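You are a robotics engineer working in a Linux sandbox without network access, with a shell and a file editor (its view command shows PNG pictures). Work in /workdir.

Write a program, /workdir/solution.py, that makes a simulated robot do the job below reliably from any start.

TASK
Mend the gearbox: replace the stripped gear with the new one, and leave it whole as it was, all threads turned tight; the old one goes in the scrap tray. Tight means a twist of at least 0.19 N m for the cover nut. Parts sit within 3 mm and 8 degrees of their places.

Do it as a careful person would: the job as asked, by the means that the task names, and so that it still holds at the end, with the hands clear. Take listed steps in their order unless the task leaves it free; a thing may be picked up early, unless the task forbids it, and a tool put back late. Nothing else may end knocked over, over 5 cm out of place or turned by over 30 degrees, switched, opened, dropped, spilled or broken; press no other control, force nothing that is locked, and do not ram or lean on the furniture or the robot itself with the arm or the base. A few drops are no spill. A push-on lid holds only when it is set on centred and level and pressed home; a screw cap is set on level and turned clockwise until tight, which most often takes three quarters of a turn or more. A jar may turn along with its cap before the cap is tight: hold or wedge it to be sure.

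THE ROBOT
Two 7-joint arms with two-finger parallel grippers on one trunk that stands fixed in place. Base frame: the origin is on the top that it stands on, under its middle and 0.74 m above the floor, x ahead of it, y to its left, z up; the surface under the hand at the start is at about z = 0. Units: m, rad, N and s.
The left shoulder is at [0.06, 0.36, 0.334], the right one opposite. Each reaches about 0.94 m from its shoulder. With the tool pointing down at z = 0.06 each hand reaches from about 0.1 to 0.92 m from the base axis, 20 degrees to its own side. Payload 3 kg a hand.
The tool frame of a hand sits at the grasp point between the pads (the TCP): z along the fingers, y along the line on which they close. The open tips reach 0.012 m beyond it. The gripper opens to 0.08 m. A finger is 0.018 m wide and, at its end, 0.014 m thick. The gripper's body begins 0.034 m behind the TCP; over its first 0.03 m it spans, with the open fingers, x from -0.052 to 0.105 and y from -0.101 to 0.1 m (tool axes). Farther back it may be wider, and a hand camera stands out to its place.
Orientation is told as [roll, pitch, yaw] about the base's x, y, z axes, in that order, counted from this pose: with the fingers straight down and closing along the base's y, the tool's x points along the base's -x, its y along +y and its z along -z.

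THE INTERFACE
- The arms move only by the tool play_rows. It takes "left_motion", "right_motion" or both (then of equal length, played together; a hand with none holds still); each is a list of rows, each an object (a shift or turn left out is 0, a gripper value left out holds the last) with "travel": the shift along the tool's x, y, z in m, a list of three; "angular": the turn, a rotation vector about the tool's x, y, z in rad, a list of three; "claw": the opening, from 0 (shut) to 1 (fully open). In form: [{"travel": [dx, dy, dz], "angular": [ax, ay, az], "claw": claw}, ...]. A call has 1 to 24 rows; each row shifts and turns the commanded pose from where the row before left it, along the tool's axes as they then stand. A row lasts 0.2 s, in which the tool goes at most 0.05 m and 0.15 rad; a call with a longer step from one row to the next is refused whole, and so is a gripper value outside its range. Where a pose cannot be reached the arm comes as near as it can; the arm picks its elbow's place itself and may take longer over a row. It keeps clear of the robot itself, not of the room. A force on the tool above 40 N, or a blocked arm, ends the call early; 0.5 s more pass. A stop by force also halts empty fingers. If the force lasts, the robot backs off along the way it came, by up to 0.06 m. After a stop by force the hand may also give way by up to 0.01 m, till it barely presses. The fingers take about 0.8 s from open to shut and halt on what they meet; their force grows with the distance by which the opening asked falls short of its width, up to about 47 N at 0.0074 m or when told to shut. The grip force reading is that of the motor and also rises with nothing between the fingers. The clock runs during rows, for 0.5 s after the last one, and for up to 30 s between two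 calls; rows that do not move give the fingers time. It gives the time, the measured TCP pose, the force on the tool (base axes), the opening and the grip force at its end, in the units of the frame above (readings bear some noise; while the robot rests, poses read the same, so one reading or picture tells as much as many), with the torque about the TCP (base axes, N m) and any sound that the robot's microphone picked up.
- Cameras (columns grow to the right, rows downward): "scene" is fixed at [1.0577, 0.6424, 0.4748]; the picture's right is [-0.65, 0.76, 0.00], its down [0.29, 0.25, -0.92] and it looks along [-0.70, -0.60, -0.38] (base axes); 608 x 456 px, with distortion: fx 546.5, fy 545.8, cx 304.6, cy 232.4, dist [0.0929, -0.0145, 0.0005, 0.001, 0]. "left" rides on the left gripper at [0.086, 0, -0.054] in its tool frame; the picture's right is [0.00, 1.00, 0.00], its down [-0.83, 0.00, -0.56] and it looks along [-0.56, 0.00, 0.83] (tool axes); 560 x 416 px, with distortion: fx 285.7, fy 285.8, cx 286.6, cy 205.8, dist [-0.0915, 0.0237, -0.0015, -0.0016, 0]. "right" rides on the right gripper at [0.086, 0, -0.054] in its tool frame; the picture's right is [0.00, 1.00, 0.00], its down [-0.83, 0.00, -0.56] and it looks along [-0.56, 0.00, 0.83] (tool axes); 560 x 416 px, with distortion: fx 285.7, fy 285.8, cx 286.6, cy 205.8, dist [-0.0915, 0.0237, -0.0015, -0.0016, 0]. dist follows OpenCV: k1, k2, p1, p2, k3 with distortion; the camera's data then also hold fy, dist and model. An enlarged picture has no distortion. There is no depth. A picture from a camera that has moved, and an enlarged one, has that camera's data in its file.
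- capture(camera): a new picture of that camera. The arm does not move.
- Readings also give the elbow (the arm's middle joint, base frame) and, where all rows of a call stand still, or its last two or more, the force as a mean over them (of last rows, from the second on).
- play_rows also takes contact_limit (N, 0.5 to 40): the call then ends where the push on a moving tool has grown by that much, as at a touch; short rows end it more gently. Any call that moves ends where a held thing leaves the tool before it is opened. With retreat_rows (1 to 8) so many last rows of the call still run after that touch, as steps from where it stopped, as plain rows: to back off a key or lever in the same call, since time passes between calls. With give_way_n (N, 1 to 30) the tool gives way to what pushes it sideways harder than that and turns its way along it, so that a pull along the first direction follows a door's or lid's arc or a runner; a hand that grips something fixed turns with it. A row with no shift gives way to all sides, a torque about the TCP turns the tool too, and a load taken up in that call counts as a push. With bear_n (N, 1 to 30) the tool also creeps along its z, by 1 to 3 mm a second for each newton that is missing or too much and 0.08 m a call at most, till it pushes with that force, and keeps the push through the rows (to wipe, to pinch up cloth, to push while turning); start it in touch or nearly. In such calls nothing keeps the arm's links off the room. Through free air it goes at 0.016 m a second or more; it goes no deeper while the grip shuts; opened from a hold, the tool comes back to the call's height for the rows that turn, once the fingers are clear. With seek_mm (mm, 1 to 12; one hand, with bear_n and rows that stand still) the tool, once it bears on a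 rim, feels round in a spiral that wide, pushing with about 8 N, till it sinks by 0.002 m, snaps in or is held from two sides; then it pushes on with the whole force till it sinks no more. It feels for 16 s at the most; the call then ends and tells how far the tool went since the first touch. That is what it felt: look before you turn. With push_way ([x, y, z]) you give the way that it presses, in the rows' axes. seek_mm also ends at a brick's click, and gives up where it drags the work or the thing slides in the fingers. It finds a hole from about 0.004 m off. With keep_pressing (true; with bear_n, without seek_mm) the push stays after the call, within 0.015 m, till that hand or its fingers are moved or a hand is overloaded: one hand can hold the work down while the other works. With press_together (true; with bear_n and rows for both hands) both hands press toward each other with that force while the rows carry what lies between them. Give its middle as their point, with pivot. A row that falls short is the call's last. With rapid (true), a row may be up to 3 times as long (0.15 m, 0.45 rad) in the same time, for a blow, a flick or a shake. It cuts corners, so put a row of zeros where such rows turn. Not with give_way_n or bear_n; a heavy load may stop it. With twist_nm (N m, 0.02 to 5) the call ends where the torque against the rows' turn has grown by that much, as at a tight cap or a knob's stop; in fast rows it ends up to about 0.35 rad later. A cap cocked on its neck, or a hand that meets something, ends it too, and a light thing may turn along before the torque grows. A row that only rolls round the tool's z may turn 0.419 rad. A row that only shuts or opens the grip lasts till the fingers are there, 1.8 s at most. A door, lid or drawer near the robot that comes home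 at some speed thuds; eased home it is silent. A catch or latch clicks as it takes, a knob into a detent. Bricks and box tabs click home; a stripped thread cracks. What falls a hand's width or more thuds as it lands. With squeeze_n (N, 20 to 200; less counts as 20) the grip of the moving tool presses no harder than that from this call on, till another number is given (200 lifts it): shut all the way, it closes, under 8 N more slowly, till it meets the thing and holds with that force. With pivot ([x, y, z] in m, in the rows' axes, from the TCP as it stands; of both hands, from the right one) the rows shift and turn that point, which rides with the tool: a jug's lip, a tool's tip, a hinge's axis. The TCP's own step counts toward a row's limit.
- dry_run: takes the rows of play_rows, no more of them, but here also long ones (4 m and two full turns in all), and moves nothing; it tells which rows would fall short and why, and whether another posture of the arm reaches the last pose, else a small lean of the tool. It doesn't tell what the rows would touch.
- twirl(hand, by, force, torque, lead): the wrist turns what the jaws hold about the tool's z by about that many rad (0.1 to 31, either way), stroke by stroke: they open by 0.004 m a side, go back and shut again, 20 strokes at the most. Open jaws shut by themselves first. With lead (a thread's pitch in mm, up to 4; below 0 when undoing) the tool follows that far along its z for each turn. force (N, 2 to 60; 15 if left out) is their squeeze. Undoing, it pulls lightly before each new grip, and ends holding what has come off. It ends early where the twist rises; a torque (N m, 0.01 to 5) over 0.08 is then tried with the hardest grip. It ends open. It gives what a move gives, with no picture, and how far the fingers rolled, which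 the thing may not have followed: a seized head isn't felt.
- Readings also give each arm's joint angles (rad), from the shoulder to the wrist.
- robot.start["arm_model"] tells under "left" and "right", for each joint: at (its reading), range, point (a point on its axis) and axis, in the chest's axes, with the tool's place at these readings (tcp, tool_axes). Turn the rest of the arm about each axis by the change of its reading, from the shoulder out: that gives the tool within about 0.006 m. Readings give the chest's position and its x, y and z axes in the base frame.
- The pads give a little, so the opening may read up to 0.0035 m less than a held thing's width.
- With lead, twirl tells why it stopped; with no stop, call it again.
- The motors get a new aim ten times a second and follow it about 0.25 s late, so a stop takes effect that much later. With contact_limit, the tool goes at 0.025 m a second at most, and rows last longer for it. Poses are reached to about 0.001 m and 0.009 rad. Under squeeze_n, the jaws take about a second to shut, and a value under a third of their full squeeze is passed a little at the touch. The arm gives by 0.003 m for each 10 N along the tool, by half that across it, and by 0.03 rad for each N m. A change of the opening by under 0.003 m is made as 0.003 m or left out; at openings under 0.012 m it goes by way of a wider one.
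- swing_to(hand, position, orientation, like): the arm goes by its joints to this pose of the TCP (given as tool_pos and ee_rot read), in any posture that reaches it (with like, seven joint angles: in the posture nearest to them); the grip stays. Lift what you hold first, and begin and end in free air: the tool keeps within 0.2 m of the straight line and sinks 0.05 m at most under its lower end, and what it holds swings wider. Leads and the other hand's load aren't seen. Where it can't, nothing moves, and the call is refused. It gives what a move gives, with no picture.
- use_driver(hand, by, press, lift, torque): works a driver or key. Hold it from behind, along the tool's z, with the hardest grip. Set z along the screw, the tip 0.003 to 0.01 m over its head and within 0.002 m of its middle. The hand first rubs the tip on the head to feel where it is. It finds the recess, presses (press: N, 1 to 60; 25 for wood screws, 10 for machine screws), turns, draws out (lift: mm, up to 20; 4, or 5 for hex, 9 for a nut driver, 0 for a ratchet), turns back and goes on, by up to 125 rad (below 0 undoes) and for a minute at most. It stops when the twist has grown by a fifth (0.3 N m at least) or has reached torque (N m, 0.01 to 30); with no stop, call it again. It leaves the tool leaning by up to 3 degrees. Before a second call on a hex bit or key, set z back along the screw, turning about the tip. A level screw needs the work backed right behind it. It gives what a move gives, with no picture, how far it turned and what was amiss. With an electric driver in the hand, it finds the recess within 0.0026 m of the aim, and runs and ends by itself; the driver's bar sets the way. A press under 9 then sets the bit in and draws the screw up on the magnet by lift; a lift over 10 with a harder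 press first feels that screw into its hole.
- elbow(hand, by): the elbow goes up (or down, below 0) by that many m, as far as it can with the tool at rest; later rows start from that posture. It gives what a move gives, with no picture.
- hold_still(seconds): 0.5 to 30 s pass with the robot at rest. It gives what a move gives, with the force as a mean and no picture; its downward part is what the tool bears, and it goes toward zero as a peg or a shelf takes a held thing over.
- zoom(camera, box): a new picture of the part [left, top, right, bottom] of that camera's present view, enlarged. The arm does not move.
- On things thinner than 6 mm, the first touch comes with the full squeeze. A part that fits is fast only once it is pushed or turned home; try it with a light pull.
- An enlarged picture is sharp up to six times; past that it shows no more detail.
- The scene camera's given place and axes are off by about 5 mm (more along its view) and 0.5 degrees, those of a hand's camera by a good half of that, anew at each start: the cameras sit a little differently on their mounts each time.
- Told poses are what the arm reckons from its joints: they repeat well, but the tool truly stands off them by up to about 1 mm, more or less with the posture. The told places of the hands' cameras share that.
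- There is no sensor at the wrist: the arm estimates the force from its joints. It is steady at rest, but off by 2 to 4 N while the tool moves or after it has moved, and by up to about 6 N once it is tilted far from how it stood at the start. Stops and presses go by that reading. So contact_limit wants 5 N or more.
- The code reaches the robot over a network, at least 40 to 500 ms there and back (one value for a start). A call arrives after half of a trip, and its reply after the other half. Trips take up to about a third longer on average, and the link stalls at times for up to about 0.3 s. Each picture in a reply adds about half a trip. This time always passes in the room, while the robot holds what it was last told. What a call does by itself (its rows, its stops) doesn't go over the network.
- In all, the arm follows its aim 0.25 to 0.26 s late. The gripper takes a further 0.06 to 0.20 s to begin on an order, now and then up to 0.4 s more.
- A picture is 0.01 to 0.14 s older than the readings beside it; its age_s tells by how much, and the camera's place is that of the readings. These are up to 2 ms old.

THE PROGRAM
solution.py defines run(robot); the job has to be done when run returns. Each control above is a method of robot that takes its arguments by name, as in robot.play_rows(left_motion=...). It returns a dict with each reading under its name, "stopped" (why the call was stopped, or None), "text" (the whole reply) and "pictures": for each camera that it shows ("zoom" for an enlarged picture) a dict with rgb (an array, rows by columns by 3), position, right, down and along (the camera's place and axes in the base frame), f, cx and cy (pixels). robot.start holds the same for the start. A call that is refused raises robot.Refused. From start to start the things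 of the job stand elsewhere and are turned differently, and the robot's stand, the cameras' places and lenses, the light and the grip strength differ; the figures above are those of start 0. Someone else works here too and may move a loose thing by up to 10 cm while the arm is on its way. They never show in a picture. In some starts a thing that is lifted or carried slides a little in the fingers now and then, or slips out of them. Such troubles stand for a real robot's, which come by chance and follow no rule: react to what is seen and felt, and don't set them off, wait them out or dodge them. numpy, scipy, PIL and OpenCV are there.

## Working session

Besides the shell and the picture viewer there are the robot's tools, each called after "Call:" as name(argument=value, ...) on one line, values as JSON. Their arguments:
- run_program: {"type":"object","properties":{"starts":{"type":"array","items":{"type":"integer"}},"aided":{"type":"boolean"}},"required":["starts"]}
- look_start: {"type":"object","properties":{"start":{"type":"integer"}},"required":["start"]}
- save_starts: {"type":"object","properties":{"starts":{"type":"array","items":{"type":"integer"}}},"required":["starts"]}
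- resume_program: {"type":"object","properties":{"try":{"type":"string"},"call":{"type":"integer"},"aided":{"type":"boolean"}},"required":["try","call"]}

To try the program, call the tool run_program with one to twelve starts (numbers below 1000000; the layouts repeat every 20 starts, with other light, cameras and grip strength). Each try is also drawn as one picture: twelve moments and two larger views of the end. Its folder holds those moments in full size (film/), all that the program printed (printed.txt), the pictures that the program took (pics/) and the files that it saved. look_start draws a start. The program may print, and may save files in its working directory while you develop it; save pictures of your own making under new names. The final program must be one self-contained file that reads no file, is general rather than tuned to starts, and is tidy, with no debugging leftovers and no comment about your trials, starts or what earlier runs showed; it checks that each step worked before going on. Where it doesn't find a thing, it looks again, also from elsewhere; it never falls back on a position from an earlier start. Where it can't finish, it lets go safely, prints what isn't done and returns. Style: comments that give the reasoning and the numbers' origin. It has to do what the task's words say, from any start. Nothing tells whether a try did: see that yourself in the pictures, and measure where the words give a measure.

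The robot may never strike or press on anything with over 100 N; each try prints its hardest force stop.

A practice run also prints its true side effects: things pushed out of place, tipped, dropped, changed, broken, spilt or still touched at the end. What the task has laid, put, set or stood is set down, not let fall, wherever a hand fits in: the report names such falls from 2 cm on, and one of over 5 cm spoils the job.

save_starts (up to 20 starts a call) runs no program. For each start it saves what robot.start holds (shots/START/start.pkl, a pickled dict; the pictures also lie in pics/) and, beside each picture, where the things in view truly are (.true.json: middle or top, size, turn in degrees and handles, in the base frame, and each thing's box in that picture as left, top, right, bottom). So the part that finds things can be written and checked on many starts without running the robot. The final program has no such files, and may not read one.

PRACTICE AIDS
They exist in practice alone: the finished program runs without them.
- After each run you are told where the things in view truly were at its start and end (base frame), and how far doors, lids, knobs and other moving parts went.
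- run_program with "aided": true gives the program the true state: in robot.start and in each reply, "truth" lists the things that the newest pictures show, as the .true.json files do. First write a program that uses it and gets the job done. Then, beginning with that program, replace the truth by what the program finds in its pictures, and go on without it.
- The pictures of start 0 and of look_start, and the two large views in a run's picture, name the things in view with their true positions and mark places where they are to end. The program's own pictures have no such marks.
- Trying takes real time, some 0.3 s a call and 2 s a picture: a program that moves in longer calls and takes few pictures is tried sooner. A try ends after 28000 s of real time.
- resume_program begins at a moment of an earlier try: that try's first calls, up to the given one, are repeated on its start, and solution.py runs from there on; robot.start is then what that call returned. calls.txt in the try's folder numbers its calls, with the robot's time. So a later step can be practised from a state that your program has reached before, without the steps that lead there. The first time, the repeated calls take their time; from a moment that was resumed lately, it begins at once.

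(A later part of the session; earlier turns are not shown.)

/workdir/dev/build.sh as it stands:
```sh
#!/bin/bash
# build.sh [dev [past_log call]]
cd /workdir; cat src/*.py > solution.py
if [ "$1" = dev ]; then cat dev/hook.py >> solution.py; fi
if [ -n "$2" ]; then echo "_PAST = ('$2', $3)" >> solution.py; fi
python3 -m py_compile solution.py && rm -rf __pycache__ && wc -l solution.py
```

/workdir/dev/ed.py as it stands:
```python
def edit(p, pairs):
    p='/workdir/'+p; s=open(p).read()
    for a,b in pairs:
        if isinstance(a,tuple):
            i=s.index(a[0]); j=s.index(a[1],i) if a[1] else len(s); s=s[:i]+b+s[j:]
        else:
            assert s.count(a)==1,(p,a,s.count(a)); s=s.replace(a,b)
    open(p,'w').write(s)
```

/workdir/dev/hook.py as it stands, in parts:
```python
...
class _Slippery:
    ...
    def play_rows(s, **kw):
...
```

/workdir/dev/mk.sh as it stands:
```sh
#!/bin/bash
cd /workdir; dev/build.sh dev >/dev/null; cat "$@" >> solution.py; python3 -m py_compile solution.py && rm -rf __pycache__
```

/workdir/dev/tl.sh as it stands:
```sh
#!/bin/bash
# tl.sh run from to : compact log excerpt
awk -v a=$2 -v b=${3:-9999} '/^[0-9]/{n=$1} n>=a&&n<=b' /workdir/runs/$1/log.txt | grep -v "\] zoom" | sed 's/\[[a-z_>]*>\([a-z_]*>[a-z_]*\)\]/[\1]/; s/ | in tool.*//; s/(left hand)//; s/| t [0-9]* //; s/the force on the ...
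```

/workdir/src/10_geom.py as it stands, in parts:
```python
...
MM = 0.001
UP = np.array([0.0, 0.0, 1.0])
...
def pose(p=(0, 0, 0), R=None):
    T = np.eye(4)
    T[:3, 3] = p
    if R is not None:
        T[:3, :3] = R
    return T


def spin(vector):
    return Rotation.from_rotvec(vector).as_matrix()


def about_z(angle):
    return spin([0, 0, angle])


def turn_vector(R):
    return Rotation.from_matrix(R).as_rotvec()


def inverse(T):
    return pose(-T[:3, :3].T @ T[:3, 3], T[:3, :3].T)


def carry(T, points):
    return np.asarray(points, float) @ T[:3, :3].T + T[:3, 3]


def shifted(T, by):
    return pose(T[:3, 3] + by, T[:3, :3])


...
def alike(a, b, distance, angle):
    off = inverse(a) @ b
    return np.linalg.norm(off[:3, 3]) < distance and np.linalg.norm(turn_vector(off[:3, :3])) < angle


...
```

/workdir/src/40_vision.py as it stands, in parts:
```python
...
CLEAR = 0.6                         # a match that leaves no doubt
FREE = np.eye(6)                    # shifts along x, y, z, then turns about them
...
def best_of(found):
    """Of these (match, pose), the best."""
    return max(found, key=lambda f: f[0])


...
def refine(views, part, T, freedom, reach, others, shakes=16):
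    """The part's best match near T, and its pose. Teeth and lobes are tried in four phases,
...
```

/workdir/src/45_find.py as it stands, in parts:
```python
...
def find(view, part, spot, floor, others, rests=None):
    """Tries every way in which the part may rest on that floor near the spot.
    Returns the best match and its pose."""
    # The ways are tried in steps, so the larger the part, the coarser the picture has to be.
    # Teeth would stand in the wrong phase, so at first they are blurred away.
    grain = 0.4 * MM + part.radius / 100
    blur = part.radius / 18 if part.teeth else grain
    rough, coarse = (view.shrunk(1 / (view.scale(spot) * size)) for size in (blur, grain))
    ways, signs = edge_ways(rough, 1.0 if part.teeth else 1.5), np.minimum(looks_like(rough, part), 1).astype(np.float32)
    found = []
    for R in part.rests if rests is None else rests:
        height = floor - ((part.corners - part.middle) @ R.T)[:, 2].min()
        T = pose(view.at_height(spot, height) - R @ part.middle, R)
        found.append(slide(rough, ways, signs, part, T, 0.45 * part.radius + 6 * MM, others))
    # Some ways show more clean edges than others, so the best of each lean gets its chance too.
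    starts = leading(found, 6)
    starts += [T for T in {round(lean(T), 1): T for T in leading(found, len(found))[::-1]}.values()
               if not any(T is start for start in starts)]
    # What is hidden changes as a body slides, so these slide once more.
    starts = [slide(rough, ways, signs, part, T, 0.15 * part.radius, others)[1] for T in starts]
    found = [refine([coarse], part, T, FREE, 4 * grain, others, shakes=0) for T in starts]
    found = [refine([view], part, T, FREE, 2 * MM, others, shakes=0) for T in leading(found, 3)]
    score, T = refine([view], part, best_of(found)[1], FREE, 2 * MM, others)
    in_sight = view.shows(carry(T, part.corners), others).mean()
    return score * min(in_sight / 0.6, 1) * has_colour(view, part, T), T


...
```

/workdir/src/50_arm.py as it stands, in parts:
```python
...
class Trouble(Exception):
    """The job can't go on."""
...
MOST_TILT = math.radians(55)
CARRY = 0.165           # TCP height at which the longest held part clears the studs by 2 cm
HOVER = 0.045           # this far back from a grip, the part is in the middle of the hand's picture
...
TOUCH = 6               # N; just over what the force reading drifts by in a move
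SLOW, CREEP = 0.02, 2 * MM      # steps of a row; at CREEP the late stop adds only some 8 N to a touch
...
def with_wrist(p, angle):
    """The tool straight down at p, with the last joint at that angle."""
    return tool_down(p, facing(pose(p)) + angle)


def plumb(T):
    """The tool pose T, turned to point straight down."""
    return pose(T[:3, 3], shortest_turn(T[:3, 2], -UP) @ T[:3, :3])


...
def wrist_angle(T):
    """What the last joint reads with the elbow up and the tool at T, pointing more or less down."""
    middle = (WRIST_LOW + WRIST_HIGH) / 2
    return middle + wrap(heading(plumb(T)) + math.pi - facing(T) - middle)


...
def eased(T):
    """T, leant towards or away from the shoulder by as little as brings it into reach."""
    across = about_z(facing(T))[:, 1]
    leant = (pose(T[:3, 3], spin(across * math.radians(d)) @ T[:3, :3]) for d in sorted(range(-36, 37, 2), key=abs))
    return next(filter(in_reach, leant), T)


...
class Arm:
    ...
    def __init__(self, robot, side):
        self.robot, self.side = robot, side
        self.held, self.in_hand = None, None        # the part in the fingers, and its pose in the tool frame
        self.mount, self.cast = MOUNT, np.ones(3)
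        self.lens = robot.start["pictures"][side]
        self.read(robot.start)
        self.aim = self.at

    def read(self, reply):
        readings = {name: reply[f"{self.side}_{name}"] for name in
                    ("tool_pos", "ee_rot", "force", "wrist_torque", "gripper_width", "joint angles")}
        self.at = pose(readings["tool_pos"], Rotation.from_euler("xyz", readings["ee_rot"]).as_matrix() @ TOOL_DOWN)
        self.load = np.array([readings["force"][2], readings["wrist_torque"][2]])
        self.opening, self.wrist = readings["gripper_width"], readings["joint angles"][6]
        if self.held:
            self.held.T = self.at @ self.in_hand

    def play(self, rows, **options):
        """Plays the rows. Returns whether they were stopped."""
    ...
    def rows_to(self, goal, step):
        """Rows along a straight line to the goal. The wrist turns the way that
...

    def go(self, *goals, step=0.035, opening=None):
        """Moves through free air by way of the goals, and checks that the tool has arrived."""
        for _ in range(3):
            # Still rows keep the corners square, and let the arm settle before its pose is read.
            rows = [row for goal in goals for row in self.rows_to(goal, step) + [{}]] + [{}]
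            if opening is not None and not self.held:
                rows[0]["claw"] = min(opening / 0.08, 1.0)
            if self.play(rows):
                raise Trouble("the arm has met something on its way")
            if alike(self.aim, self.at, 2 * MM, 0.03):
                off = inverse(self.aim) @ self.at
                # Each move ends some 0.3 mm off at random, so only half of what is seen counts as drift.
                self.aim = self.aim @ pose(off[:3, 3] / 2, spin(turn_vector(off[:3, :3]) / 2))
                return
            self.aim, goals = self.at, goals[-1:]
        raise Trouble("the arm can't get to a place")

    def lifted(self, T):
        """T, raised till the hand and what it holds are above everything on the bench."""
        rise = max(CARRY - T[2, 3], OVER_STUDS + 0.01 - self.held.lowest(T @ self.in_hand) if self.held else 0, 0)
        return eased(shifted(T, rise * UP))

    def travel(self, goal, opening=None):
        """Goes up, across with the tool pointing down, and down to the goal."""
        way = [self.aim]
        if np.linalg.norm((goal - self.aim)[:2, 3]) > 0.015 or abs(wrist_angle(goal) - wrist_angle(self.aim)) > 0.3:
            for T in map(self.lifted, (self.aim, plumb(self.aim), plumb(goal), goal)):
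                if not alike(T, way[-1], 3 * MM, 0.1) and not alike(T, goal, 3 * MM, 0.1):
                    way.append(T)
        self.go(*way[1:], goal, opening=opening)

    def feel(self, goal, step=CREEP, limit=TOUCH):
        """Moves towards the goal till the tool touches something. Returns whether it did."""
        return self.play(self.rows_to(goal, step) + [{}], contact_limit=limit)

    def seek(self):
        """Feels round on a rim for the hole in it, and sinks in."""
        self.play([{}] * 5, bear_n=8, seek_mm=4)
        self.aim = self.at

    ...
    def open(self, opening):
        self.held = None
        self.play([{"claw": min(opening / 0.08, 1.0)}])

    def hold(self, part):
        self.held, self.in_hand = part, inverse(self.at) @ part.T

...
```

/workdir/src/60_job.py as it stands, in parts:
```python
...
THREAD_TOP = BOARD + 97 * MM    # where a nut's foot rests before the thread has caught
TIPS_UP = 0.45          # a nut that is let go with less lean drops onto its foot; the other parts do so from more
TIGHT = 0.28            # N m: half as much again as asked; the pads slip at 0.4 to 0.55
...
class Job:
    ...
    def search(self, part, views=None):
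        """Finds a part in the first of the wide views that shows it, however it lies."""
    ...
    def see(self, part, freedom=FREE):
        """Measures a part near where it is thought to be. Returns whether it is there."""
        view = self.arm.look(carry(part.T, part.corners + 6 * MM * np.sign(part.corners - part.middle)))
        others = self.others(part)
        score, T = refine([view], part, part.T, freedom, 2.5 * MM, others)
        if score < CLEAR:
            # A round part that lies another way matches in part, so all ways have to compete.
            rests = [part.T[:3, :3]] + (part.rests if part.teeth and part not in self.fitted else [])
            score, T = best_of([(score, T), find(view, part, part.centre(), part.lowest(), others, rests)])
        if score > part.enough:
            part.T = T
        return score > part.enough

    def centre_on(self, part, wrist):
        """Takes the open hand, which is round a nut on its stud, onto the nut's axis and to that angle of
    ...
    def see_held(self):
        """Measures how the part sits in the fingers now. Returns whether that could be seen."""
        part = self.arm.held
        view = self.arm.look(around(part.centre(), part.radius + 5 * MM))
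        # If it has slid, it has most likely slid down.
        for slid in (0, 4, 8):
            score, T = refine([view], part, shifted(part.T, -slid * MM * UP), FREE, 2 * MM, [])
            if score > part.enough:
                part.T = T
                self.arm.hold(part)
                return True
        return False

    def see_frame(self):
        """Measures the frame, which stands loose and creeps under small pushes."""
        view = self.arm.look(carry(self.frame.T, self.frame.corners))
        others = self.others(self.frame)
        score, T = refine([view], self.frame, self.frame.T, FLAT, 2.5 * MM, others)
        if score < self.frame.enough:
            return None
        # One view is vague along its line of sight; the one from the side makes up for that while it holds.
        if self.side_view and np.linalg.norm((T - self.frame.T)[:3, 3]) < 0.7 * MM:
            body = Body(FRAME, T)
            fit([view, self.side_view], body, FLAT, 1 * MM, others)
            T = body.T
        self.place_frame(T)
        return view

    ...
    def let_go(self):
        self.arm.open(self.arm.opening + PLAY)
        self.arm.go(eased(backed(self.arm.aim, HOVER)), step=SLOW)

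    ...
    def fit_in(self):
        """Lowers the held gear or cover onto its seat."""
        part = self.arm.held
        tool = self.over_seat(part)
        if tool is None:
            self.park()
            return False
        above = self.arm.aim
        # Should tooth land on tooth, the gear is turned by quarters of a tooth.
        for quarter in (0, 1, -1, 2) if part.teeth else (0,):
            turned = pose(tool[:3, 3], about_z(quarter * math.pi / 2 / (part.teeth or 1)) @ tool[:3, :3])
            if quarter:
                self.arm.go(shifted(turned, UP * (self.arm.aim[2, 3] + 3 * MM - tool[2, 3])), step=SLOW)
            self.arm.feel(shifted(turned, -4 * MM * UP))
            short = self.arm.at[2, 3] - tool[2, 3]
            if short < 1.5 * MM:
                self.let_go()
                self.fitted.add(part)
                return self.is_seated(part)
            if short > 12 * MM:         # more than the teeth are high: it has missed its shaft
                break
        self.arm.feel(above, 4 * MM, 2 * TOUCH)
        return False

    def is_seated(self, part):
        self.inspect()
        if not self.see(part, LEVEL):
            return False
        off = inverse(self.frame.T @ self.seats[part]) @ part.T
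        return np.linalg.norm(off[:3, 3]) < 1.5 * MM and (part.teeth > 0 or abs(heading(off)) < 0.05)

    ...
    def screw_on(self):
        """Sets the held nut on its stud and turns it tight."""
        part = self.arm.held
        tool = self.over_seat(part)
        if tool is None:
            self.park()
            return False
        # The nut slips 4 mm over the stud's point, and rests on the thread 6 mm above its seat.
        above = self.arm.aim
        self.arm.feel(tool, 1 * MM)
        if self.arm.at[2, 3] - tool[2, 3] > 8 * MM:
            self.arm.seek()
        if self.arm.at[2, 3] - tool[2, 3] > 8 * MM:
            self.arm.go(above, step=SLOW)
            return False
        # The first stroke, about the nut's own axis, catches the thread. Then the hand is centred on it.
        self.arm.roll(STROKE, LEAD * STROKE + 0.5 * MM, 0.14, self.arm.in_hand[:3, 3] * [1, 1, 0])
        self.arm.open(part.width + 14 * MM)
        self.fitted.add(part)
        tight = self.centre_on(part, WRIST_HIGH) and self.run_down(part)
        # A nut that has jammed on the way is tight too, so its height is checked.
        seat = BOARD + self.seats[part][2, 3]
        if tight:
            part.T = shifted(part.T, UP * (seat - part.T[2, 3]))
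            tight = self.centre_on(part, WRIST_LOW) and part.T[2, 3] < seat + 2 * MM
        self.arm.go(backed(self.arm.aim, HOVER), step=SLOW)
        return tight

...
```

```bash
cd /workdir && cat > dev/e7.py <<'E'
def _run(robot):
    def P(tag, r): print(tag, r['clock'], r['left_tool_pos'], r['left_ee_rot'], r['left_force'], r['left_gripper_width'], r['left_joint angles'], '|', ' '.join(l for l in r['text'].split('\n') if not l.startswith(('clock', 'left_', 'right_', 'chest', 'truth')))[:330])
    P('start', robot.start)
    if robot.start['left_gripper_width'] < 0.03:
        for k in range(2):
            P('seek', robot.play_rows(left_motion=[{}] * 5, bear_n=8, seek_mm=2))
        P('still', robot.play_rows(left_motion=[{}] * 3))
    else:
        P('up', robot.play_rows(left_motion=[{'travel': [0, 0, -0.03]}] * 5))
        P('swing', robot.swing_to(hand='left', position=[0.5, 0.25, 0.35], orientation=[0, 0, 0], like=[0.1, -0.39, 0.05, 2.42, 0.02, 1.1, 0.14]))
E
dev/mk.sh dev/e7.py
```

```text
(no output)
```

Call:
resume_program(try="019_start9", call=304)

```text
start 9: the program ran to its end; ended at 784 s after 3 calls; force stops 0; side effects: gearbox cover is still touched; picture: runs/020_start9/film.png
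truly, at the start (base frame, m): new gear middle [0.737, 0.183, 0.028], turned 180.0 degrees; output gear middle [0.563, 0.113, 0.083], turned -180.0 degrees; gearbox cover middle [0.59, 0.113, 0.106], turned 180.0 degrees; cover nut middle [0.664, 0.113, 0.114], turned -180.0 degrees; cover nut middle [0.516, 0.113, 0.114], turned -180.0 degrees; stripped gear middle [0.599, 0.111, 0.078], turned -180.0 degrees; scrap tray top [0.16, 0.125, 0.015], turned -180.0 degrees; gearbox leaflet middle [0.458, -0.291, 0.133], turned 174.0 degrees; gearbox frame middle [0.59, 0.113, 0.062], turned 180.0 degrees; gearbox kit board middle [0.45, 0.03, 0.011], turned -180.0 degrees
truly, at the end (base frame, m): new gear middle [0.599, 0.112, 0.078], turned 136.0 degrees; output gear middle [0.563, 0.113, 0.083], turned -81.0 degrees; gearbox cover middle [0.59, 0.113, 0.106], turned 179.0 degrees; cover nut middle [0.512, -0.005, 0.023], turned -47.0 degrees; cover nut middle [0.589, -0.008, 0.023], turned 59.0 degrees; stripped gear middle [0.159, 0.12, 0.032], turned 76.0 degrees; scrap tray top [0.16, 0.125, 0.015], turned -180.0 degrees; gearbox frame middle [0.59, 0.113, 0.062], turned 180.0 degrees; gearbox kit board middle [0.45, 0.03, 0.011], turned -180.0 degrees; duster middle [0.939, 0.106, 0.017], its own corners [[0.972, 0.078, 0.001], [0.849, 0.043, 0.004], [0.849, 0.072, 0.001], [0.983, 0.211, 0.002]], 33% lying open; gearbox leaflet middle [0.458, -0.291, 0.133], turned 174.0 degrees; scrap tray middle [0.16, 0.125, 0.025], turned -180.0 degrees
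start 747.5 [0.5867, 0.1142, 0.1299] [-0.01, -0.005, 3.142] [-1.5, -0.3, -1.6] 0.0219 [-1.888, -0.579, 2.304, 2.066, 0.613, 0.771, -3.108] | left joints allow a turn about the tool's z of: [0.698, -5.411]
seek 765.1 [0.5859, 0.1138, 0.1161] [0.0, -0.012, 3.117] [0.1, 1.9, 1.6] 0.0219 [-1.906, -0.609, 2.325, 2.063, 0.658, 0.761, -3.163] | left joints allow a turn about the tool's z of: [0.698, -5.411] the left tool went since the first touch: [-0.0009, 0.0001, -0.0006] stopped in row 5 (left hand): it sank and bears again, or is held from two sides; the commanded pose is now the measured one
seek 782.4 [0.5864, 0.1138, 0.1157] [-0.001, 0.0, 3.126] [-2.7, 1.6, 0.8] 0.0219 [-1.885, -0.62, 2.307, 2.066, 0.677, 0.754, -3.164] | left joints allow a turn about the tool's z of: [0.698, -5.411] the left tool went since the first touch: [0.0007, -0.0001, -0.0003]
still 783.8 [0.5864, 0.1138, 0.1158] [-0.001, 0.0, 3.128] [-3.2, 1.8, 1.1] 0.0219 [-1.885, -0.62, 2.307, 2.066, 0.677, 0.752, -3.163] | left joints allow a turn about the tool's z of: [0.698, -5.411]
calls 3 cpu 0
```

Call:
resume_program(try="019_start19", call=302)

```text
start 19: the program ran to its end; ended at 639 s after 2 calls; force stops 0; side effects: none; picture: runs/021_start19/film.png
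truly, at the start (base frame, m): new gear middle [0.746, 0.087, 0.028], turned 64.0 degrees; output gear middle [0.563, 0.113, 0.083], turned -180.0 degrees; gearbox cover middle [0.59, 0.113, 0.106], turned 180.0 degrees; cover nut middle [0.664, 0.113, 0.114], turned -180.0 degrees; cover nut middle [0.516, 0.113, 0.114], turned -180.0 degrees; stripped gear middle [0.599, 0.111, 0.078], turned -180.0 degrees; scrap tray top [0.16, 0.125, 0.015], turned -180.0 degrees; gearbox leaflet middle [0.51, -0.27, 0.133], turned 179.0 degrees; gearbox frame middle [0.59, 0.113, 0.062], turned 180.0 degrees
truly, at the end (base frame, m): new gear middle [0.6, 0.113, 0.078], turned 62.0 degrees; output gear middle [0.564, 0.113, 0.083], turned 157.0 degrees; gearbox cover middle [0.591, 0.113, 0.106], turned -180.0 degrees; cover nut middle [0.507, -0.008, 0.023], turned 30.0 degrees; cover nut middle [0.59, -0.009, 0.023], turned 62.0 degrees; stripped gear middle [0.164, 0.119, 0.032], turned 107.0 degrees; scrap tray top [0.16, 0.125, 0.015], turned 180.0 degrees; gearbox frame middle [0.59, 0.113, 0.062], turned -180.0 degrees; gearbox leaflet middle [0.51, -0.27, 0.133], turned 179.0 degrees; gearbox kit board middle [0.45, 0.03, 0.011], turned 180.0 degrees
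start 632.3 [0.5905, -0.004, 0.1654] [0.004, 0.003, 0.99] [-1.3, -0.5, -1.0] 0.0409 [2.859, -0.822, -2.096, 1.791, -0.82, 1.042, 2.073] | left joints allow a turn about the tool's z of: [5.76, 0.0]
up 633.8 [0.5911, -0.003, 0.315] [0.004, 0.005, 0.99] [-1.9, -1.4, -1.0] 0.0409 [2.765, -0.665, -1.904, 1.67, -0.646, 1.292, 1.979] | left joints allow a turn about the tool's z of: [5.76, -0.175]
swing 638.8 [0.5001, 0.2498, 0.3498] [-0.002, -0.002, 0.002] [-1.5, -1.5, -1.1] 0.0409 [0.138, -0.298, 0.099, 2.347, 0.035, 1.089, 0.218] | 
calls 2 cpu 0
```

```bash
cd /workdir && python3 - <<'E'
import glob,re,numpy as np
for f in sorted(glob.glob('runs/01[89]*/log.txt')):
    last='';o=[];s=[]
    for l in open(f):
        if l[0].isdigit():
            last=l
            if 'bear_' in l: o.append('SEEK@%s'%l.split()[0])
            continue
        m=re.search(r'refine<(\w+) (.*?) (\d\.\d\d) at \[(.*?)\]',l)
        if not m: continue
        z=float(m[4].split()[2])
        if m[1]=='centre_on': o.append('%s%.1f(%s)'%('' if 'grip' in last else 's',z,m[3][1:]))
        if 'is_seated' in last and m[1]=='see': s.append('%.1f(%s)'%(z,m[3][1:]))
    print(f[5:-8],' '.join(o),'|',' '.join(s))
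E
grep -h "see_frame" runs/01[89]*/log.txt | awk '{printf "%s ",$3}' | tr ' ' '\n' | sort -n | head -12 | tr '\n' ' '
```

```text
018_start10 102.3(.60) 102.3(.65) s107.2(.65) s102.4(.61) s107.5(.66) s102.2(.64) | 61.1(.86) 70.5(.87) 96.6(.53)
018_start13 102.3(.61) 103.0(.64) s107.5(.61) s102.4(.66) s107.9(.61) s102.5(.63) | 61.5(.86) 70.9(.86) 96.7(.59)
018_start4 102.6(.60) 102.3(.62) s107.4(.57) s102.3(.60) s107.2(.63) s102.3(.61) | 61.1(.85) 70.8(.87) 96.7(.61)
018_start9 102.9(.57) 103.2(.61) | 
019_start14 102.2(.57) 102.1(.60) s107.2(.58) s102.3(.62) s107.4(.61) s101.9(.50) | 61.1(.86) 70.5(.87) 96.6(.61)
019_start15 102.3(.60) 102.5(.64) s108.8(.62) s102.2(.62) s107.6(.66) s102.3(.64) | 61.2(.86) 70.6(.88) 96.7(.60)
019_start16 102.4(.61) 101.8(.63) s107.7(.66) s102.4(.65) s107.2(.65) s102.1(.64) | 60.6(.85) 70.3(.87) 96.3(.51)
019_start17 102.2(.53) 108.7(.59) 102.7(.67) | 61.1(.81) 70.5(.84)
019_start18 102.3(.58) 102.5(.62) s108.3(.66) s102.2(.63) s107.5(.62) s102.5(.64) | 61.1(.84) 70.3(.83) 96.3(.59)
019_start19 102.1(.58) 102.3(.64) | 61.2(.85) 70.2(.86) 96.5(.59)
019_start2 102.2(.60) 102.4(.64) s107.3(.53) s102.6(.63) s107.9(.64) s102.7(.63) | 60.9(.87) 70.6(.87) 96.7(.60)
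019_start5 102.5(.58) 102.5(.59) s107.5(.61) s102.4(.56) s107.9(.63) s102.4(.54) | 61.2(.85) 70.9(.88) 96.7(.58)
019_start9 103.2(.60) 103.0(.60) | 61.9(.85) 71.4(.84) 97.5(.57) 97.5(.62) 97.7(.58)
zoom zoom zoom zoom zoom zoom zoom zoom zoom zoom zoom zoom 
```

```bash
cd /workdir && cat > dev/scores.py <<'E'
import glob,re,numpy as np,collections,sys
D=collections.defaultdict(list)
for f in sorted(glob.glob('runs/%s*/log.txt'%sys.argv[1])):
    for l in open(f):
        m=re.search(r'(\w+<[\w<>]+) (.*?) (\d\.\d\d) at \[',l)
        if m: D[m[1],m[2].replace('first ','').replace('second ','')].append(float(m[3]))
for k in sorted(D):
    v=np.sort(D[k])
    if 'search' in k[0]: print(k,len(v),np.histogram(v,[0,.3,.35,.4,.45,.5,.55,.6,.7,1])[0])
    else: print(k,len(v),'low',' '.join('%.2f'%x for x in v[:7]),'med %.2f'%np.median(v))
E
python3 dev/scores.py '01[89]'
```

```text
('find<calibrate', 'gearbox') 65 low 0.47 0.48 0.48 0.50 0.50 0.51 0.51 med 0.59
('find<confirm', 'new gear') 1 low 0.81 med 0.81
('find<confirm', 'nut') 2 low 0.74 0.78 med 0.76
('find<find_gearbox', 'gearbox') 27 low 0.00 0.06 0.07 0.10 0.12 0.12 0.12 med 0.36
('find<search', 'cover') 10 [2 0 0 0 0 0 5 2 1]
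('find<search', 'new gear') 41 [20  3  0  0  0  0  1  1 16]
('find<search', 'nut') 57 [43  3  0  2  0  0  0  1  8]
('find<search', 'output gear') 7 [0 0 0 0 0 0 0 0 7]
('find<search', 'scrap tray') 13 [ 0  0  0  0  0  0  0  0 13]
('find<search', 'stripped gear') 3 [1 0 0 0 0 0 0 1 1]
('find<see', 'cover') 18 low 0.50 0.53 0.54 0.55 0.56 0.57 0.57 med 0.59
('find<see', 'new gear') 4 low 0.12 0.22 0.72 0.93 med 0.47
('find<see', 'stripped gear') 6 low 0.37 0.58 0.66 0.66 0.66 0.68 med 0.66
('refine<<genexpr>', 'cover') 8 low 0.57 0.57 0.62 0.62 0.66 0.67 0.72 med 0.64
('refine<<genexpr>', 'new gear') 36 low 0.49 0.50 0.50 0.50 0.50 0.50 0.53 med 0.67
('refine<<genexpr>', 'nut') 18 low 0.66 0.66 0.67 0.67 0.67 0.68 0.68 med 0.69
('refine<<genexpr>', 'output gear') 14 low 0.68 0.68 0.72 0.72 0.75 0.75 0.81 med 0.81
('refine<<genexpr>', 'stripped gear') 4 low 0.50 0.50 0.64 0.65 med 0.57
('refine<calibrate', 'gearbox') 13 low 0.62 0.64 0.64 0.64 0.66 0.67 0.67 med 0.67
('refine<centre_on', 'nut') 63 low 0.50 0.53 0.53 0.54 0.56 0.57 0.57 med 0.62
('refine<confirm', 'cover') 4 low 0.63 0.63 0.66 0.69 med 0.65
('refine<confirm', 'new gear') 18 low 0.28 0.77 0.78 0.79 0.79 0.80 0.80 med 0.81
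('refine<confirm', 'nut') 9 low 0.35 0.46 0.69 0.74 0.75 0.76 0.76 med 0.75
('refine<confirm', 'output gear') 7 low 0.75 0.83 0.85 0.86 0.87 0.87 0.88 med 0.86
('refine<confirm', 'stripped gear') 2 low 0.67 0.73 med 0.70
('refine<see', 'cover') 54 low 0.50 0.51 0.52 0.53 0.54 0.56 0.56 med 0.65
('refine<see', 'new gear') 35 low 0.07 0.11 0.13 0.16 0.72 0.75 0.75 med 0.82
('refine<see', 'nut') 79 low 0.63 0.63 0.64 0.65 0.66 0.67 0.67 med 0.70
('refine<see', 'output gear') 55 low 0.74 0.75 0.78 0.79 0.79 0.80 0.80 med 0.84
('refine<see', 'scrap tray') 25 low 0.68 0.68 0.70 0.70 0.71 0.72 0.73 med 0.78
('refine<see', 'stripped gear') 34 low 0.20 0.27 0.27 0.35 0.57 0.59 0.60 med 0.64
('refine<see_frame', 'frame') 121 low 0.46 0.52 0.54 0.54 0.54 0.55 0.55 med 0.68
('refine<see_held', 'cover') 39 low 0.46 0.50 0.52 0.53 0.54 0.55 0.56 med 0.62
('refine<see_held', 'new gear') 20 low 0.35 0.52 0.65 0.70 0.74 0.75 0.75 med 0.81
('refine<see_held', 'nut') 43 low 0.66 0.67 0.71 0.74 0.76 0.77 0.77 med 0.86
('refine<see_held', 'output gear') 29 low 0.30 0.40 0.72 0.72 0.73 0.73 0.76 med 0.81
('refine<see_held', 'stripped gear') 14 low 0.54 0.57 0.59 0.61 0.66 0.66 0.69 med 0.70
('tooth_phase<see_pinion', '') 24 low 0.38 0.61 0.67 0.72 0.73 0.73 0.77 med 0.81
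```

```bash
cd /workdir && python3 - <<'E'
exec(open('dev/ed.py').read())
edit('src/50_arm.py',[
("CARRY = 0.165 ","HOME = [0.5, 0.25, 0.35]        # free air on all sides\nCARRY = 0.165 "),
('''        self.lens = robot.start["pictures"][side]
        self.read(robot.start)
        self.aim = self.at
''','''        self.lens = robot.start["pictures"][side]
        self.read(robot.start)
        self.aim, self.elbow_up = self.at, self.joints
'''),
('''        self.opening, self.wrist = readings["gripper_width"], readings["joint angles"][6]
''','''        self.opening, self.joints = readings["gripper_width"], list(readings["joint angles"])
        self.wrist = self.joints[6]
'''),
(('''    def go(self, *goals''','''    def lifted('''),'''    def reach(self, *goals, step=0.035, opening=None):
        """Moves through free air by way of the goals. Returns whether the tool has arrived."""
        for _ in range(3):
            # Still rows keep the corners square, and let the arm settle before its pose is read.
            rows = [row for goal in goals for row in self.rows_to(goal, step) + [{}]] + [{}]
            if opening is not None and not self.held:
                rows[0]["claw"] = min(opening / 0.08, 1.0)
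            if self.play(rows):
                raise Trouble("the arm has met something on its way")
            if alike(self.aim, self.at, 2 * MM, 0.03):
                off = inverse(self.aim) @ self.at
                # Each move ends some 0.3 mm off at random, so only half of what is seen counts as drift.
                self.aim = self.aim @ pose(off[:3, 3] / 2, spin(turn_vector(off[:3, :3]) / 2))
                return True
            self.aim, goals = self.at, goals[-1:]
        return False

    def go(self, *goals, **options):
        if not self.reach(*goals, **options):
            raise Trouble("the arm can't get to a place")

    def wound_up(self):
        """Whether the first and third joints have turned against each other towards their ends
        (2.86), as they do when the elbow passes over the shoulder."""
        return max(abs(self.joints[0]), abs(self.joints[2])) > 1.6

    def unwind(self):
        """Swings the arm, high over the bench, back into the posture that it started in."""
        self.reach(self.lifted(self.aim), eased(shifted(plumb(self.aim), UP * (HOME[2] - self.aim[2, 3]))))
        self.read(self.robot.swing_to(hand=self.side, position=HOME, orientation=[0, 0, 0], like=self.elbow_up))
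        self.aim = self.at

'''),
(('''    def travel(self''','''    def feel('''),'''    def travel(self, goal, opening=None):
        """Goes up, across with the tool pointing down, and down to the goal."""
        if np.linalg.norm((goal - self.aim)[:2, 3]) > 0.015 or abs(wrist_angle(goal) - wrist_angle(self.aim)) > 0.3:
            for again in (False, True):
                if again or self.wound_up():
                    self.unwind()
                way = [self.aim]
                for T in map(self.lifted, (self.aim, plumb(self.aim), plumb(goal), goal)):
                    if not alike(T, way[-1], 3 * MM, 0.1):
                        way.append(T)
                if len(way) == 1 or self.reach(*way[1:], opening=opening) and not self.wound_up():
                    break
        self.go(goal, opening=opening)

'''),
('''        """Feels round on a rim for the hole in it, and sinks in."""
        self.play([{}] * 5, bear_n=8, seek_mm=4)
''','''        """With the held part resting on the tip of a stud or shaft, feels round till it slips over that."""
        self.play([{}] * 5, bear_n=8, seek_mm=3)
''')])
edit('src/60_job.py',[
(('''        above = self.arm.aim
        # Should tooth land''','''    def is_seated('''),'''        above = self.arm.aim
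        self.arm.feel(shifted(tool, -4 * MM * UP))
        # A gear stops 8 mm short on another's teeth, and by far more on its shaft's tip.
        # The cover, which has only about 0.7 mm of play, stops 3 mm short on the shafts and 14 on the studs.
        on_tip = 12 * MM if part.teeth else 1.2 * MM
        for _ in range(2):
            if self.arm.at[2, 3] - tool[2, 3] > on_tip:
                self.arm.seek()
                tool = shifted(tool, (self.arm.at - tool)[:3, 3] * [1, 1, 0])
        # Should tooth have landed on tooth, the gear is turned by quarters of a tooth.
        for quarter in (1, -1, 2):
            if SEATED < self.arm.at[2, 3] - tool[2, 3] < on_tip:
                turned = pose(tool[:3, 3], about_z(quarter * math.pi / 2 / part.teeth) @ tool[:3, :3])
                self.arm.go(shifted(turned, UP * (self.arm.aim[2, 3] + 3 * MM - tool[2, 3])), step=SLOW)
                self.arm.feel(shifted(turned, -4 * MM * UP))
        if self.arm.at[2, 3] - tool[2, 3] > SEATED:
            self.arm.feel(shifted(self.arm.aim, UP * (above - self.arm.aim)[2, 3]), 4 * MM, 2 * TOUCH)
            return False
        self.let_go()
        self.fitted.add(part)
        return self.is_seated(part)

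'''),
('''        return np.linalg.norm(off[:3, 3]) < 1.5 * MM and''','''        return np.abs(off[:3, 3]).max() < SEATED + 0.5 * MM and'''),
("TIPS_UP = 0.45 ","SEATED = 1.8 * MM       # heights are measured to about 1 mm; what isn't seated stands 3 mm or more too high\nTIPS_UP = 0.45 "),
("part.T[2, 3] < seat + 2 * MM","part.T[2, 3] < seat + SEATED + 0.5 * MM"),
('''        if score > part.enough:
            part.T = T
            self.arm.go(with_wrist(carry(T, part.grip), wrist), step=SLOW)
        return score > part.enough
''','''        if score > EXPECTED * part.enough:
            part.T = T
            self.arm.go(with_wrist(carry(T, part.grip), wrist), step=SLOW)
        return score > EXPECTED * part.enough
'''),
(('''        for slid in (0, 4, 8):''','''    def see_frame('''),'''        found = []
        for slid in (0, 4, 8):
            found.append(refine([view], part, shifted(part.T, -slid * MM * UP), FREE, 2 * MM, []))
            if found[-1][0] > CLEAR:
                break
        score, T = best_of(found)
        if score > EXPECTED * part.enough:
            part.T = T
            self.arm.hold(part)
        return score > EXPECTED * part.enough

'''),
("SEATED = 1.8","EXPECTED = 0.85         # a part that can hardly be anywhere else needs only this share of the usual match\nSEATED = 1.8")])
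E
grep -h "grasp .*lean [0-9]* at" runs/01[89]*/log.txt | grep -v "tilt 0 " | cut -c7-120; grep -c "" /dev/null; grep -h "genexpr> new gear 0.[45]" runs/019*/log.txt | head -3;  dev/tl.sh 019_start14 68 110 | cut -c1-130 | grep -v "rows 3 "
```

```text
grasp new gear lean 2 at [830.  98.  28.]: [830.  98.  37.] tilt 15 cam 0.26 q7 -2.57 w 22.0
grasp second nut lean 0 at [671.  57.  23.]: [672.  51.  38.] tilt 35 cam 0.57 q7 -0.97 w 24.6
grasp second nut lean 5 at [672.  56.  23.]: [672.  50.  38.] tilt 35 cam 0.57 q7 -0.94 w 25.0
grasp cover lean 20 at [645.  49.  27.]: [637.  42.  38.] tilt 35 cam 0.57 q7 -1.04 w 59.6
grasp cover lean 19 at [645.  49.  27.]: [636.  42.  38.] tilt 35 cam 0.57 q7 -1.04 w 59.5
grasp new gear lean 18 at [792. 205.  23.]: [792. 209.  38.] tilt 18 cam -0.30 q7 -1.11 w 14.0
grasp new gear lean 18 at [792. 206.  23.]: [792. 210.  39.] tilt 18 cam -0.29 q7 -1.11 w 14.0
grasp new gear lean 16 at [620. 210.  23.]: [620. 214.  38.] tilt 16 cam -0.26 q7 -1.04 w 14.0
grasp new gear lean 15 at [620. 210.  23.]: [620. 214.  38.] tilt 15 cam -0.25 q7 -1.04 w 14.0
grasp output gear lean 136 at [604.  16.  26.]: [603.  19.  36.] tilt 30 cam -0.50 q7 1.78 w 54.4
grasp output gear lean 136 at [604.  16.  28.]: [602.  19.  37.] tilt 30 cam -0.50 q7 1.78 w 54.4
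grasp stripped gear lean 0 at [167. 118.  31.]: [167. 118.  40.] tilt 15 cam 0.26 q7 -0.77 w 21.9
grasp stripped gear lean 0 at [168. 118.  31.]: [168. 118.  40.] tilt 15 cam 0.26 q7 -0.66 w 21.9
grasp new gear lean 16 at [715. 208.  23.]: [715. 213.  38.] tilt 16 cam -0.26 q7 -1.11 w 14.0
grasp new gear lean 15 at [715. 209.  23.]: [715. 213.  38.] tilt 15 cam -0.26 q7 -1.12 w 14.0
grasp new gear lean 125 at [594. 216.  16.]: [593. 224.  18.] tilt 35 cam 0.57 q7 1.19 w 46.6
grasp new gear lean 125 at [595. 217.  16.]: [593. 224.  19.] tilt 35 cam 0.57 q7 1.19 w 46.6
grasp new gear lean 125 at [303.  38.  27.]: [308.  29.  35.] tilt 25 cam -0.42 q7 -0.22 w 51.2
grasp new gear lean 125 at [303.  39.  27.]: [308.  30.  35.] tilt 25 cam -0.42 q7 -0.21 w 51.1
grasp second nut lean 1 at [669.  44.  24.]: [668.  38.  38.] tilt 35 cam 0.57 q7 -1.25 w 24.9
grasp second nut lean 2 at [670.  44.  23.]: [669.  37.  37.] tilt 35 cam 0.57 q7 -1.26 w 24.9
0
      refine<<genexpr> new gear 0.50 at [797.17 180.3   11.84] head 39.3 lean 0.1 | in tool [-325.58   62.69  289.22]
      refine<<genexpr> new gear 0.50 at [797.17 180.3   11.83] head 39.3 lean 0.1 | in tool [-325.58   62.69  289.22]
      refine<<genexpr> new gear 0.49 at [791.79 199.31   7.24] head 105.3 lean 18.0 | in tool [-322.04   78.8   292.33]
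68 [bring] rows 1 p 590.0 -8.0 75.1 r -0.002 0.000 1.295 F 0 0 -1 Tz -0.01 w 0.04 q7 1.936 
69 [search>look_out] rows 24 p 555.3 118.0 215.6 r -0.002 0.003 -1.431 F -0 0 -0 Tz -0.07 w 0.0799 q7 -0.908 
71 [search>look_out] capture {'camera': 'left'}
      find<search first nut 0.73 at [588.39  -5.08  13.23] head 75.1 lean 1.6
73 [search>confirm] rows 24 p 589.3 -76.2 203.1 r 0.003 0.002 1.572 F 1 -0 -0 Tz -0.08 w 0.0799 q7 2.068 
74 [search>confirm] rows 1 p 589.3 -76.5 203.1 r 0.003 0.000 1.572 F 1 -0 0 Tz -0.01 w 0.0799 q7 2.07 
      refine<confirm first nut 0.76 at [589.04  -7.45  11.29] head 78.5 lean 0.5
      refine<<genexpr> first nut 0.70 at [589.17  -6.97  10.73] head 106.4 lean 0.5
      refine<<genexpr> first nut 0.69 at [589.12  -6.98  10.72] head 106.6 lean 0.4
      grasp first nut lean 0 at [589.  -7.  23.]: [589.  -7.  30.] tilt 0 cam 0.00 q7 1.68 w 24.6
76 [take>approach] rows 10 p 589.3 -7.3 74.5 r 0.002 0.000 1.073 F 1 -1 0 Tz 0.03 w 0.041 q7 1.461 
      refine<see first nut 0.77 at [588.8   -7.82  11.17] head 107.0 lean 0.6
      grasp first nut lean 1 at [589.  -8.  23.]: [589.  -8.  30.] tilt 0 cam 0.00 q7 1.69 w 24.6
79 [take>grip] rows 13 conta=12 p 589.1 -8.2 29.7 r 0.002 0.000 1.082 F 1 -1 1 Tz 0.14 w 0.041 q7 1.452 
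80 [take>grip] rows 1 squee=40 p 589.1 -8.2 29.8 r 0.002 0.000 1.082 F 1 -1 1 Tz 0.14 w 0.0245 q7 1.452 
81 [bring>take] rows 9 conta=12 p 588.8 -7.5 59.9 r 0.002 0.000 1.082 F 1 -2 -3 Tz -0.1 w 0.0245 q7 1.464 
      refine<see_held first nut 0.82 at [589.76  -7.67  55.95] head 137.3 lean 0.4
84 [park>set_down] rows 12 conta=6 p 590.0 -7.8 34.1 r 0.009 -0.010 1.084 F 0 1 0 Tz 0.1 w 0.0245 q7 1.452 
85 [park>set_down] rows 12 conta=6 p 590.2 -7.9 29.8 r 0.009 -0.010 1.084 F -0 0 1 Tz 0.11 w 0.0245 q7 1.452 stopped in row 6 : to
87 [set_down>let_go] rows 1 p 590.2 -8.1 29.7 r 0.009 -0.010 1.084 F 0 -0 0 Tz 0.14 w 0.0403 q7 1.452 
88 [set_down>let_go] rows 5 p 590.0 -8.3 74.7 r 0.009 -0.010 1.084 F 1 -1 0 Tz -0.06 w 0.0403 q7 1.473 
      refine<see first nut 0.77 at [589.96  -7.23  11.07] head 137.0 lean 0.5
      grasp second nut lean 0 at [664. 114. 114.]: [664. 114. 121.] tilt 0 cam 0.00 q7 -0.31 w 24.6
90 [take>approach] rows 19 p 664.0 114.1 166.5 r -0.002 -0.004 -0.698 F -0 0 -1 Tz -0.06 w 0.0403 q7 -0.38 
      refine<see second nut 0.68 at [663.5  115.43 103.94] head 16.5 lean 0.0
      grasp second nut lean 0 at [664. 115. 116.]: [664. 115. 123.] tilt 0 cam 0.00 q7 -0.31 w 24.6
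93 [take>grip] rows 13 conta=12 p 663.2 115.8 122.8 r 0.007 -0.004 -0.688 F -0 0 0 Tz 0.05 w 0.0403 q7 -0.374 
94 [grip>centre_on] rows 1 p 663.2 115.8 122.9 r 0.007 -0.004 -0.688 F -0 0 0 Tz 0.04 w 0.0403 q7 -0.374 
96 [grip>centre_on] rows 8 p 663.4 115.5 123.6 r -0.007 0.002 2.442 F -0 0 0 Tz 0.06 w 0.0403 q7 -3.234 
      refine<centre_on second nut 0.60 at [664.42 114.24 102.1 ] head 75.9 lean 0.0
99 [take>grip] rows 1 squee=200 p 663.8 114.5 121.5 r -0.005 0.002 2.450 F -1 -1 1 Tz -0.01 w 0.0241 q7 -3.225 
100 [take>unscrew] rows 14 p 664.6 114.9 122.5 r 0.001 -0.001 1.403 F -2 -1 -1 Tz 0.03 w 0.0245 q7 1.517 
101 [take>unscrew] rows 1 p 664.6 114.9 122.4 r 0.002 -0.002 1.401 F -1 -0 -1 Tz 0.01 w 0.0335 q7 1.515 
102 [take>unscrew] rows 14 p 664.1 113.9 122.3 r -0.007 0.004 2.438 F 0 0 0 Tz -0.03 w 0.0335 q7 -3.241 
103 [take>unscrew] rows 1 squee=40 p 664.2 114.2 122.2 r -0.007 0.004 2.454 F -0 -1 -0 Tz -0.13 w 0.0245 q7 -3.229 
104 [take>unscrew] rows 14 p 664.5 114.5 123.1 r -0.003 -0.002 1.408 F 0 -1 -2 Tz -0.02 w 0.0245 q7 1.527 
105 [take>unscrew] rows 1 p 664.5 114.5 123.0 r -0.004 -0.002 1.404 F 1 -0 -1 Tz -0.03 w 0.0335 q7 1.522 
106 [take>unscrew] rows 14 p 664.3 114.7 122.7 r -0.002 0.002 2.442 F -0 0 -0 Tz 0.02 w 0.0335 q7 -3.243 
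107 [take>unscrew] rows 1 squee=40 p 664.2 114.3 122.7 r 0.000 0.002 2.447 F -1 -2 0 Tz 0.06 w 0.0245 q7 -3.238 
108 [take>unscrew] rows 14 p 664.5 114.4 123.7 r 0.000 -0.004 1.404 F -1 -0 0 Tz -0.04 w 0.0245 q7 1.529 
109 [take>unscrew] rows 1 p 664.6 114.4 123.7 r 0.000 -0.004 1.402 F 0 0 0 Tz -0.06 w 0.0335 q7 1.527 
110 [take>unscrew] rows 14 p 664.7 114.3 123.7 r -0.007 0.002 2.443 F 0 -0 -0 Tz -0.05 w 0.0335 q7 -3.238 
```

```bash
cd /workdir && python3 - <<'E'
exec(open('dev/ed.py').read())
edit('src/50_arm.py',[
('''        (2.86), as they do when the elbow passes over the shoulder."""
        return max(abs(self.joints[0]), abs(self.joints[2])) > 1.6
''','''        (2.86), as they do when the elbow passes over the shoulder. With a part in the hand that is put up with."""
        return max(abs(self.joints[0]), abs(self.joints[2])) > 1.6 and not self.held
'''),
('''        self.read(self.robot.swing_to(hand=self.side, position=HOME, orientation=[0, 0, 0], like=self.elbow_up))
''','''        with contextlib.suppress(self.robot.Refused):
            self.read(self.robot.swing_to(hand=self.side, position=HOME, orientation=[0, 0, 0], like=self.elbow_up))
''')])
E
cat > dev/inj1.py <<'E'
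_INJECT = (2, 0.35, 3)
_print = print
def print(*a):
    if not str(a[0]).startswith('Done'): _print(*a)
E
dev/mk.sh dev/inj1.py
```

```text
(no output)
```

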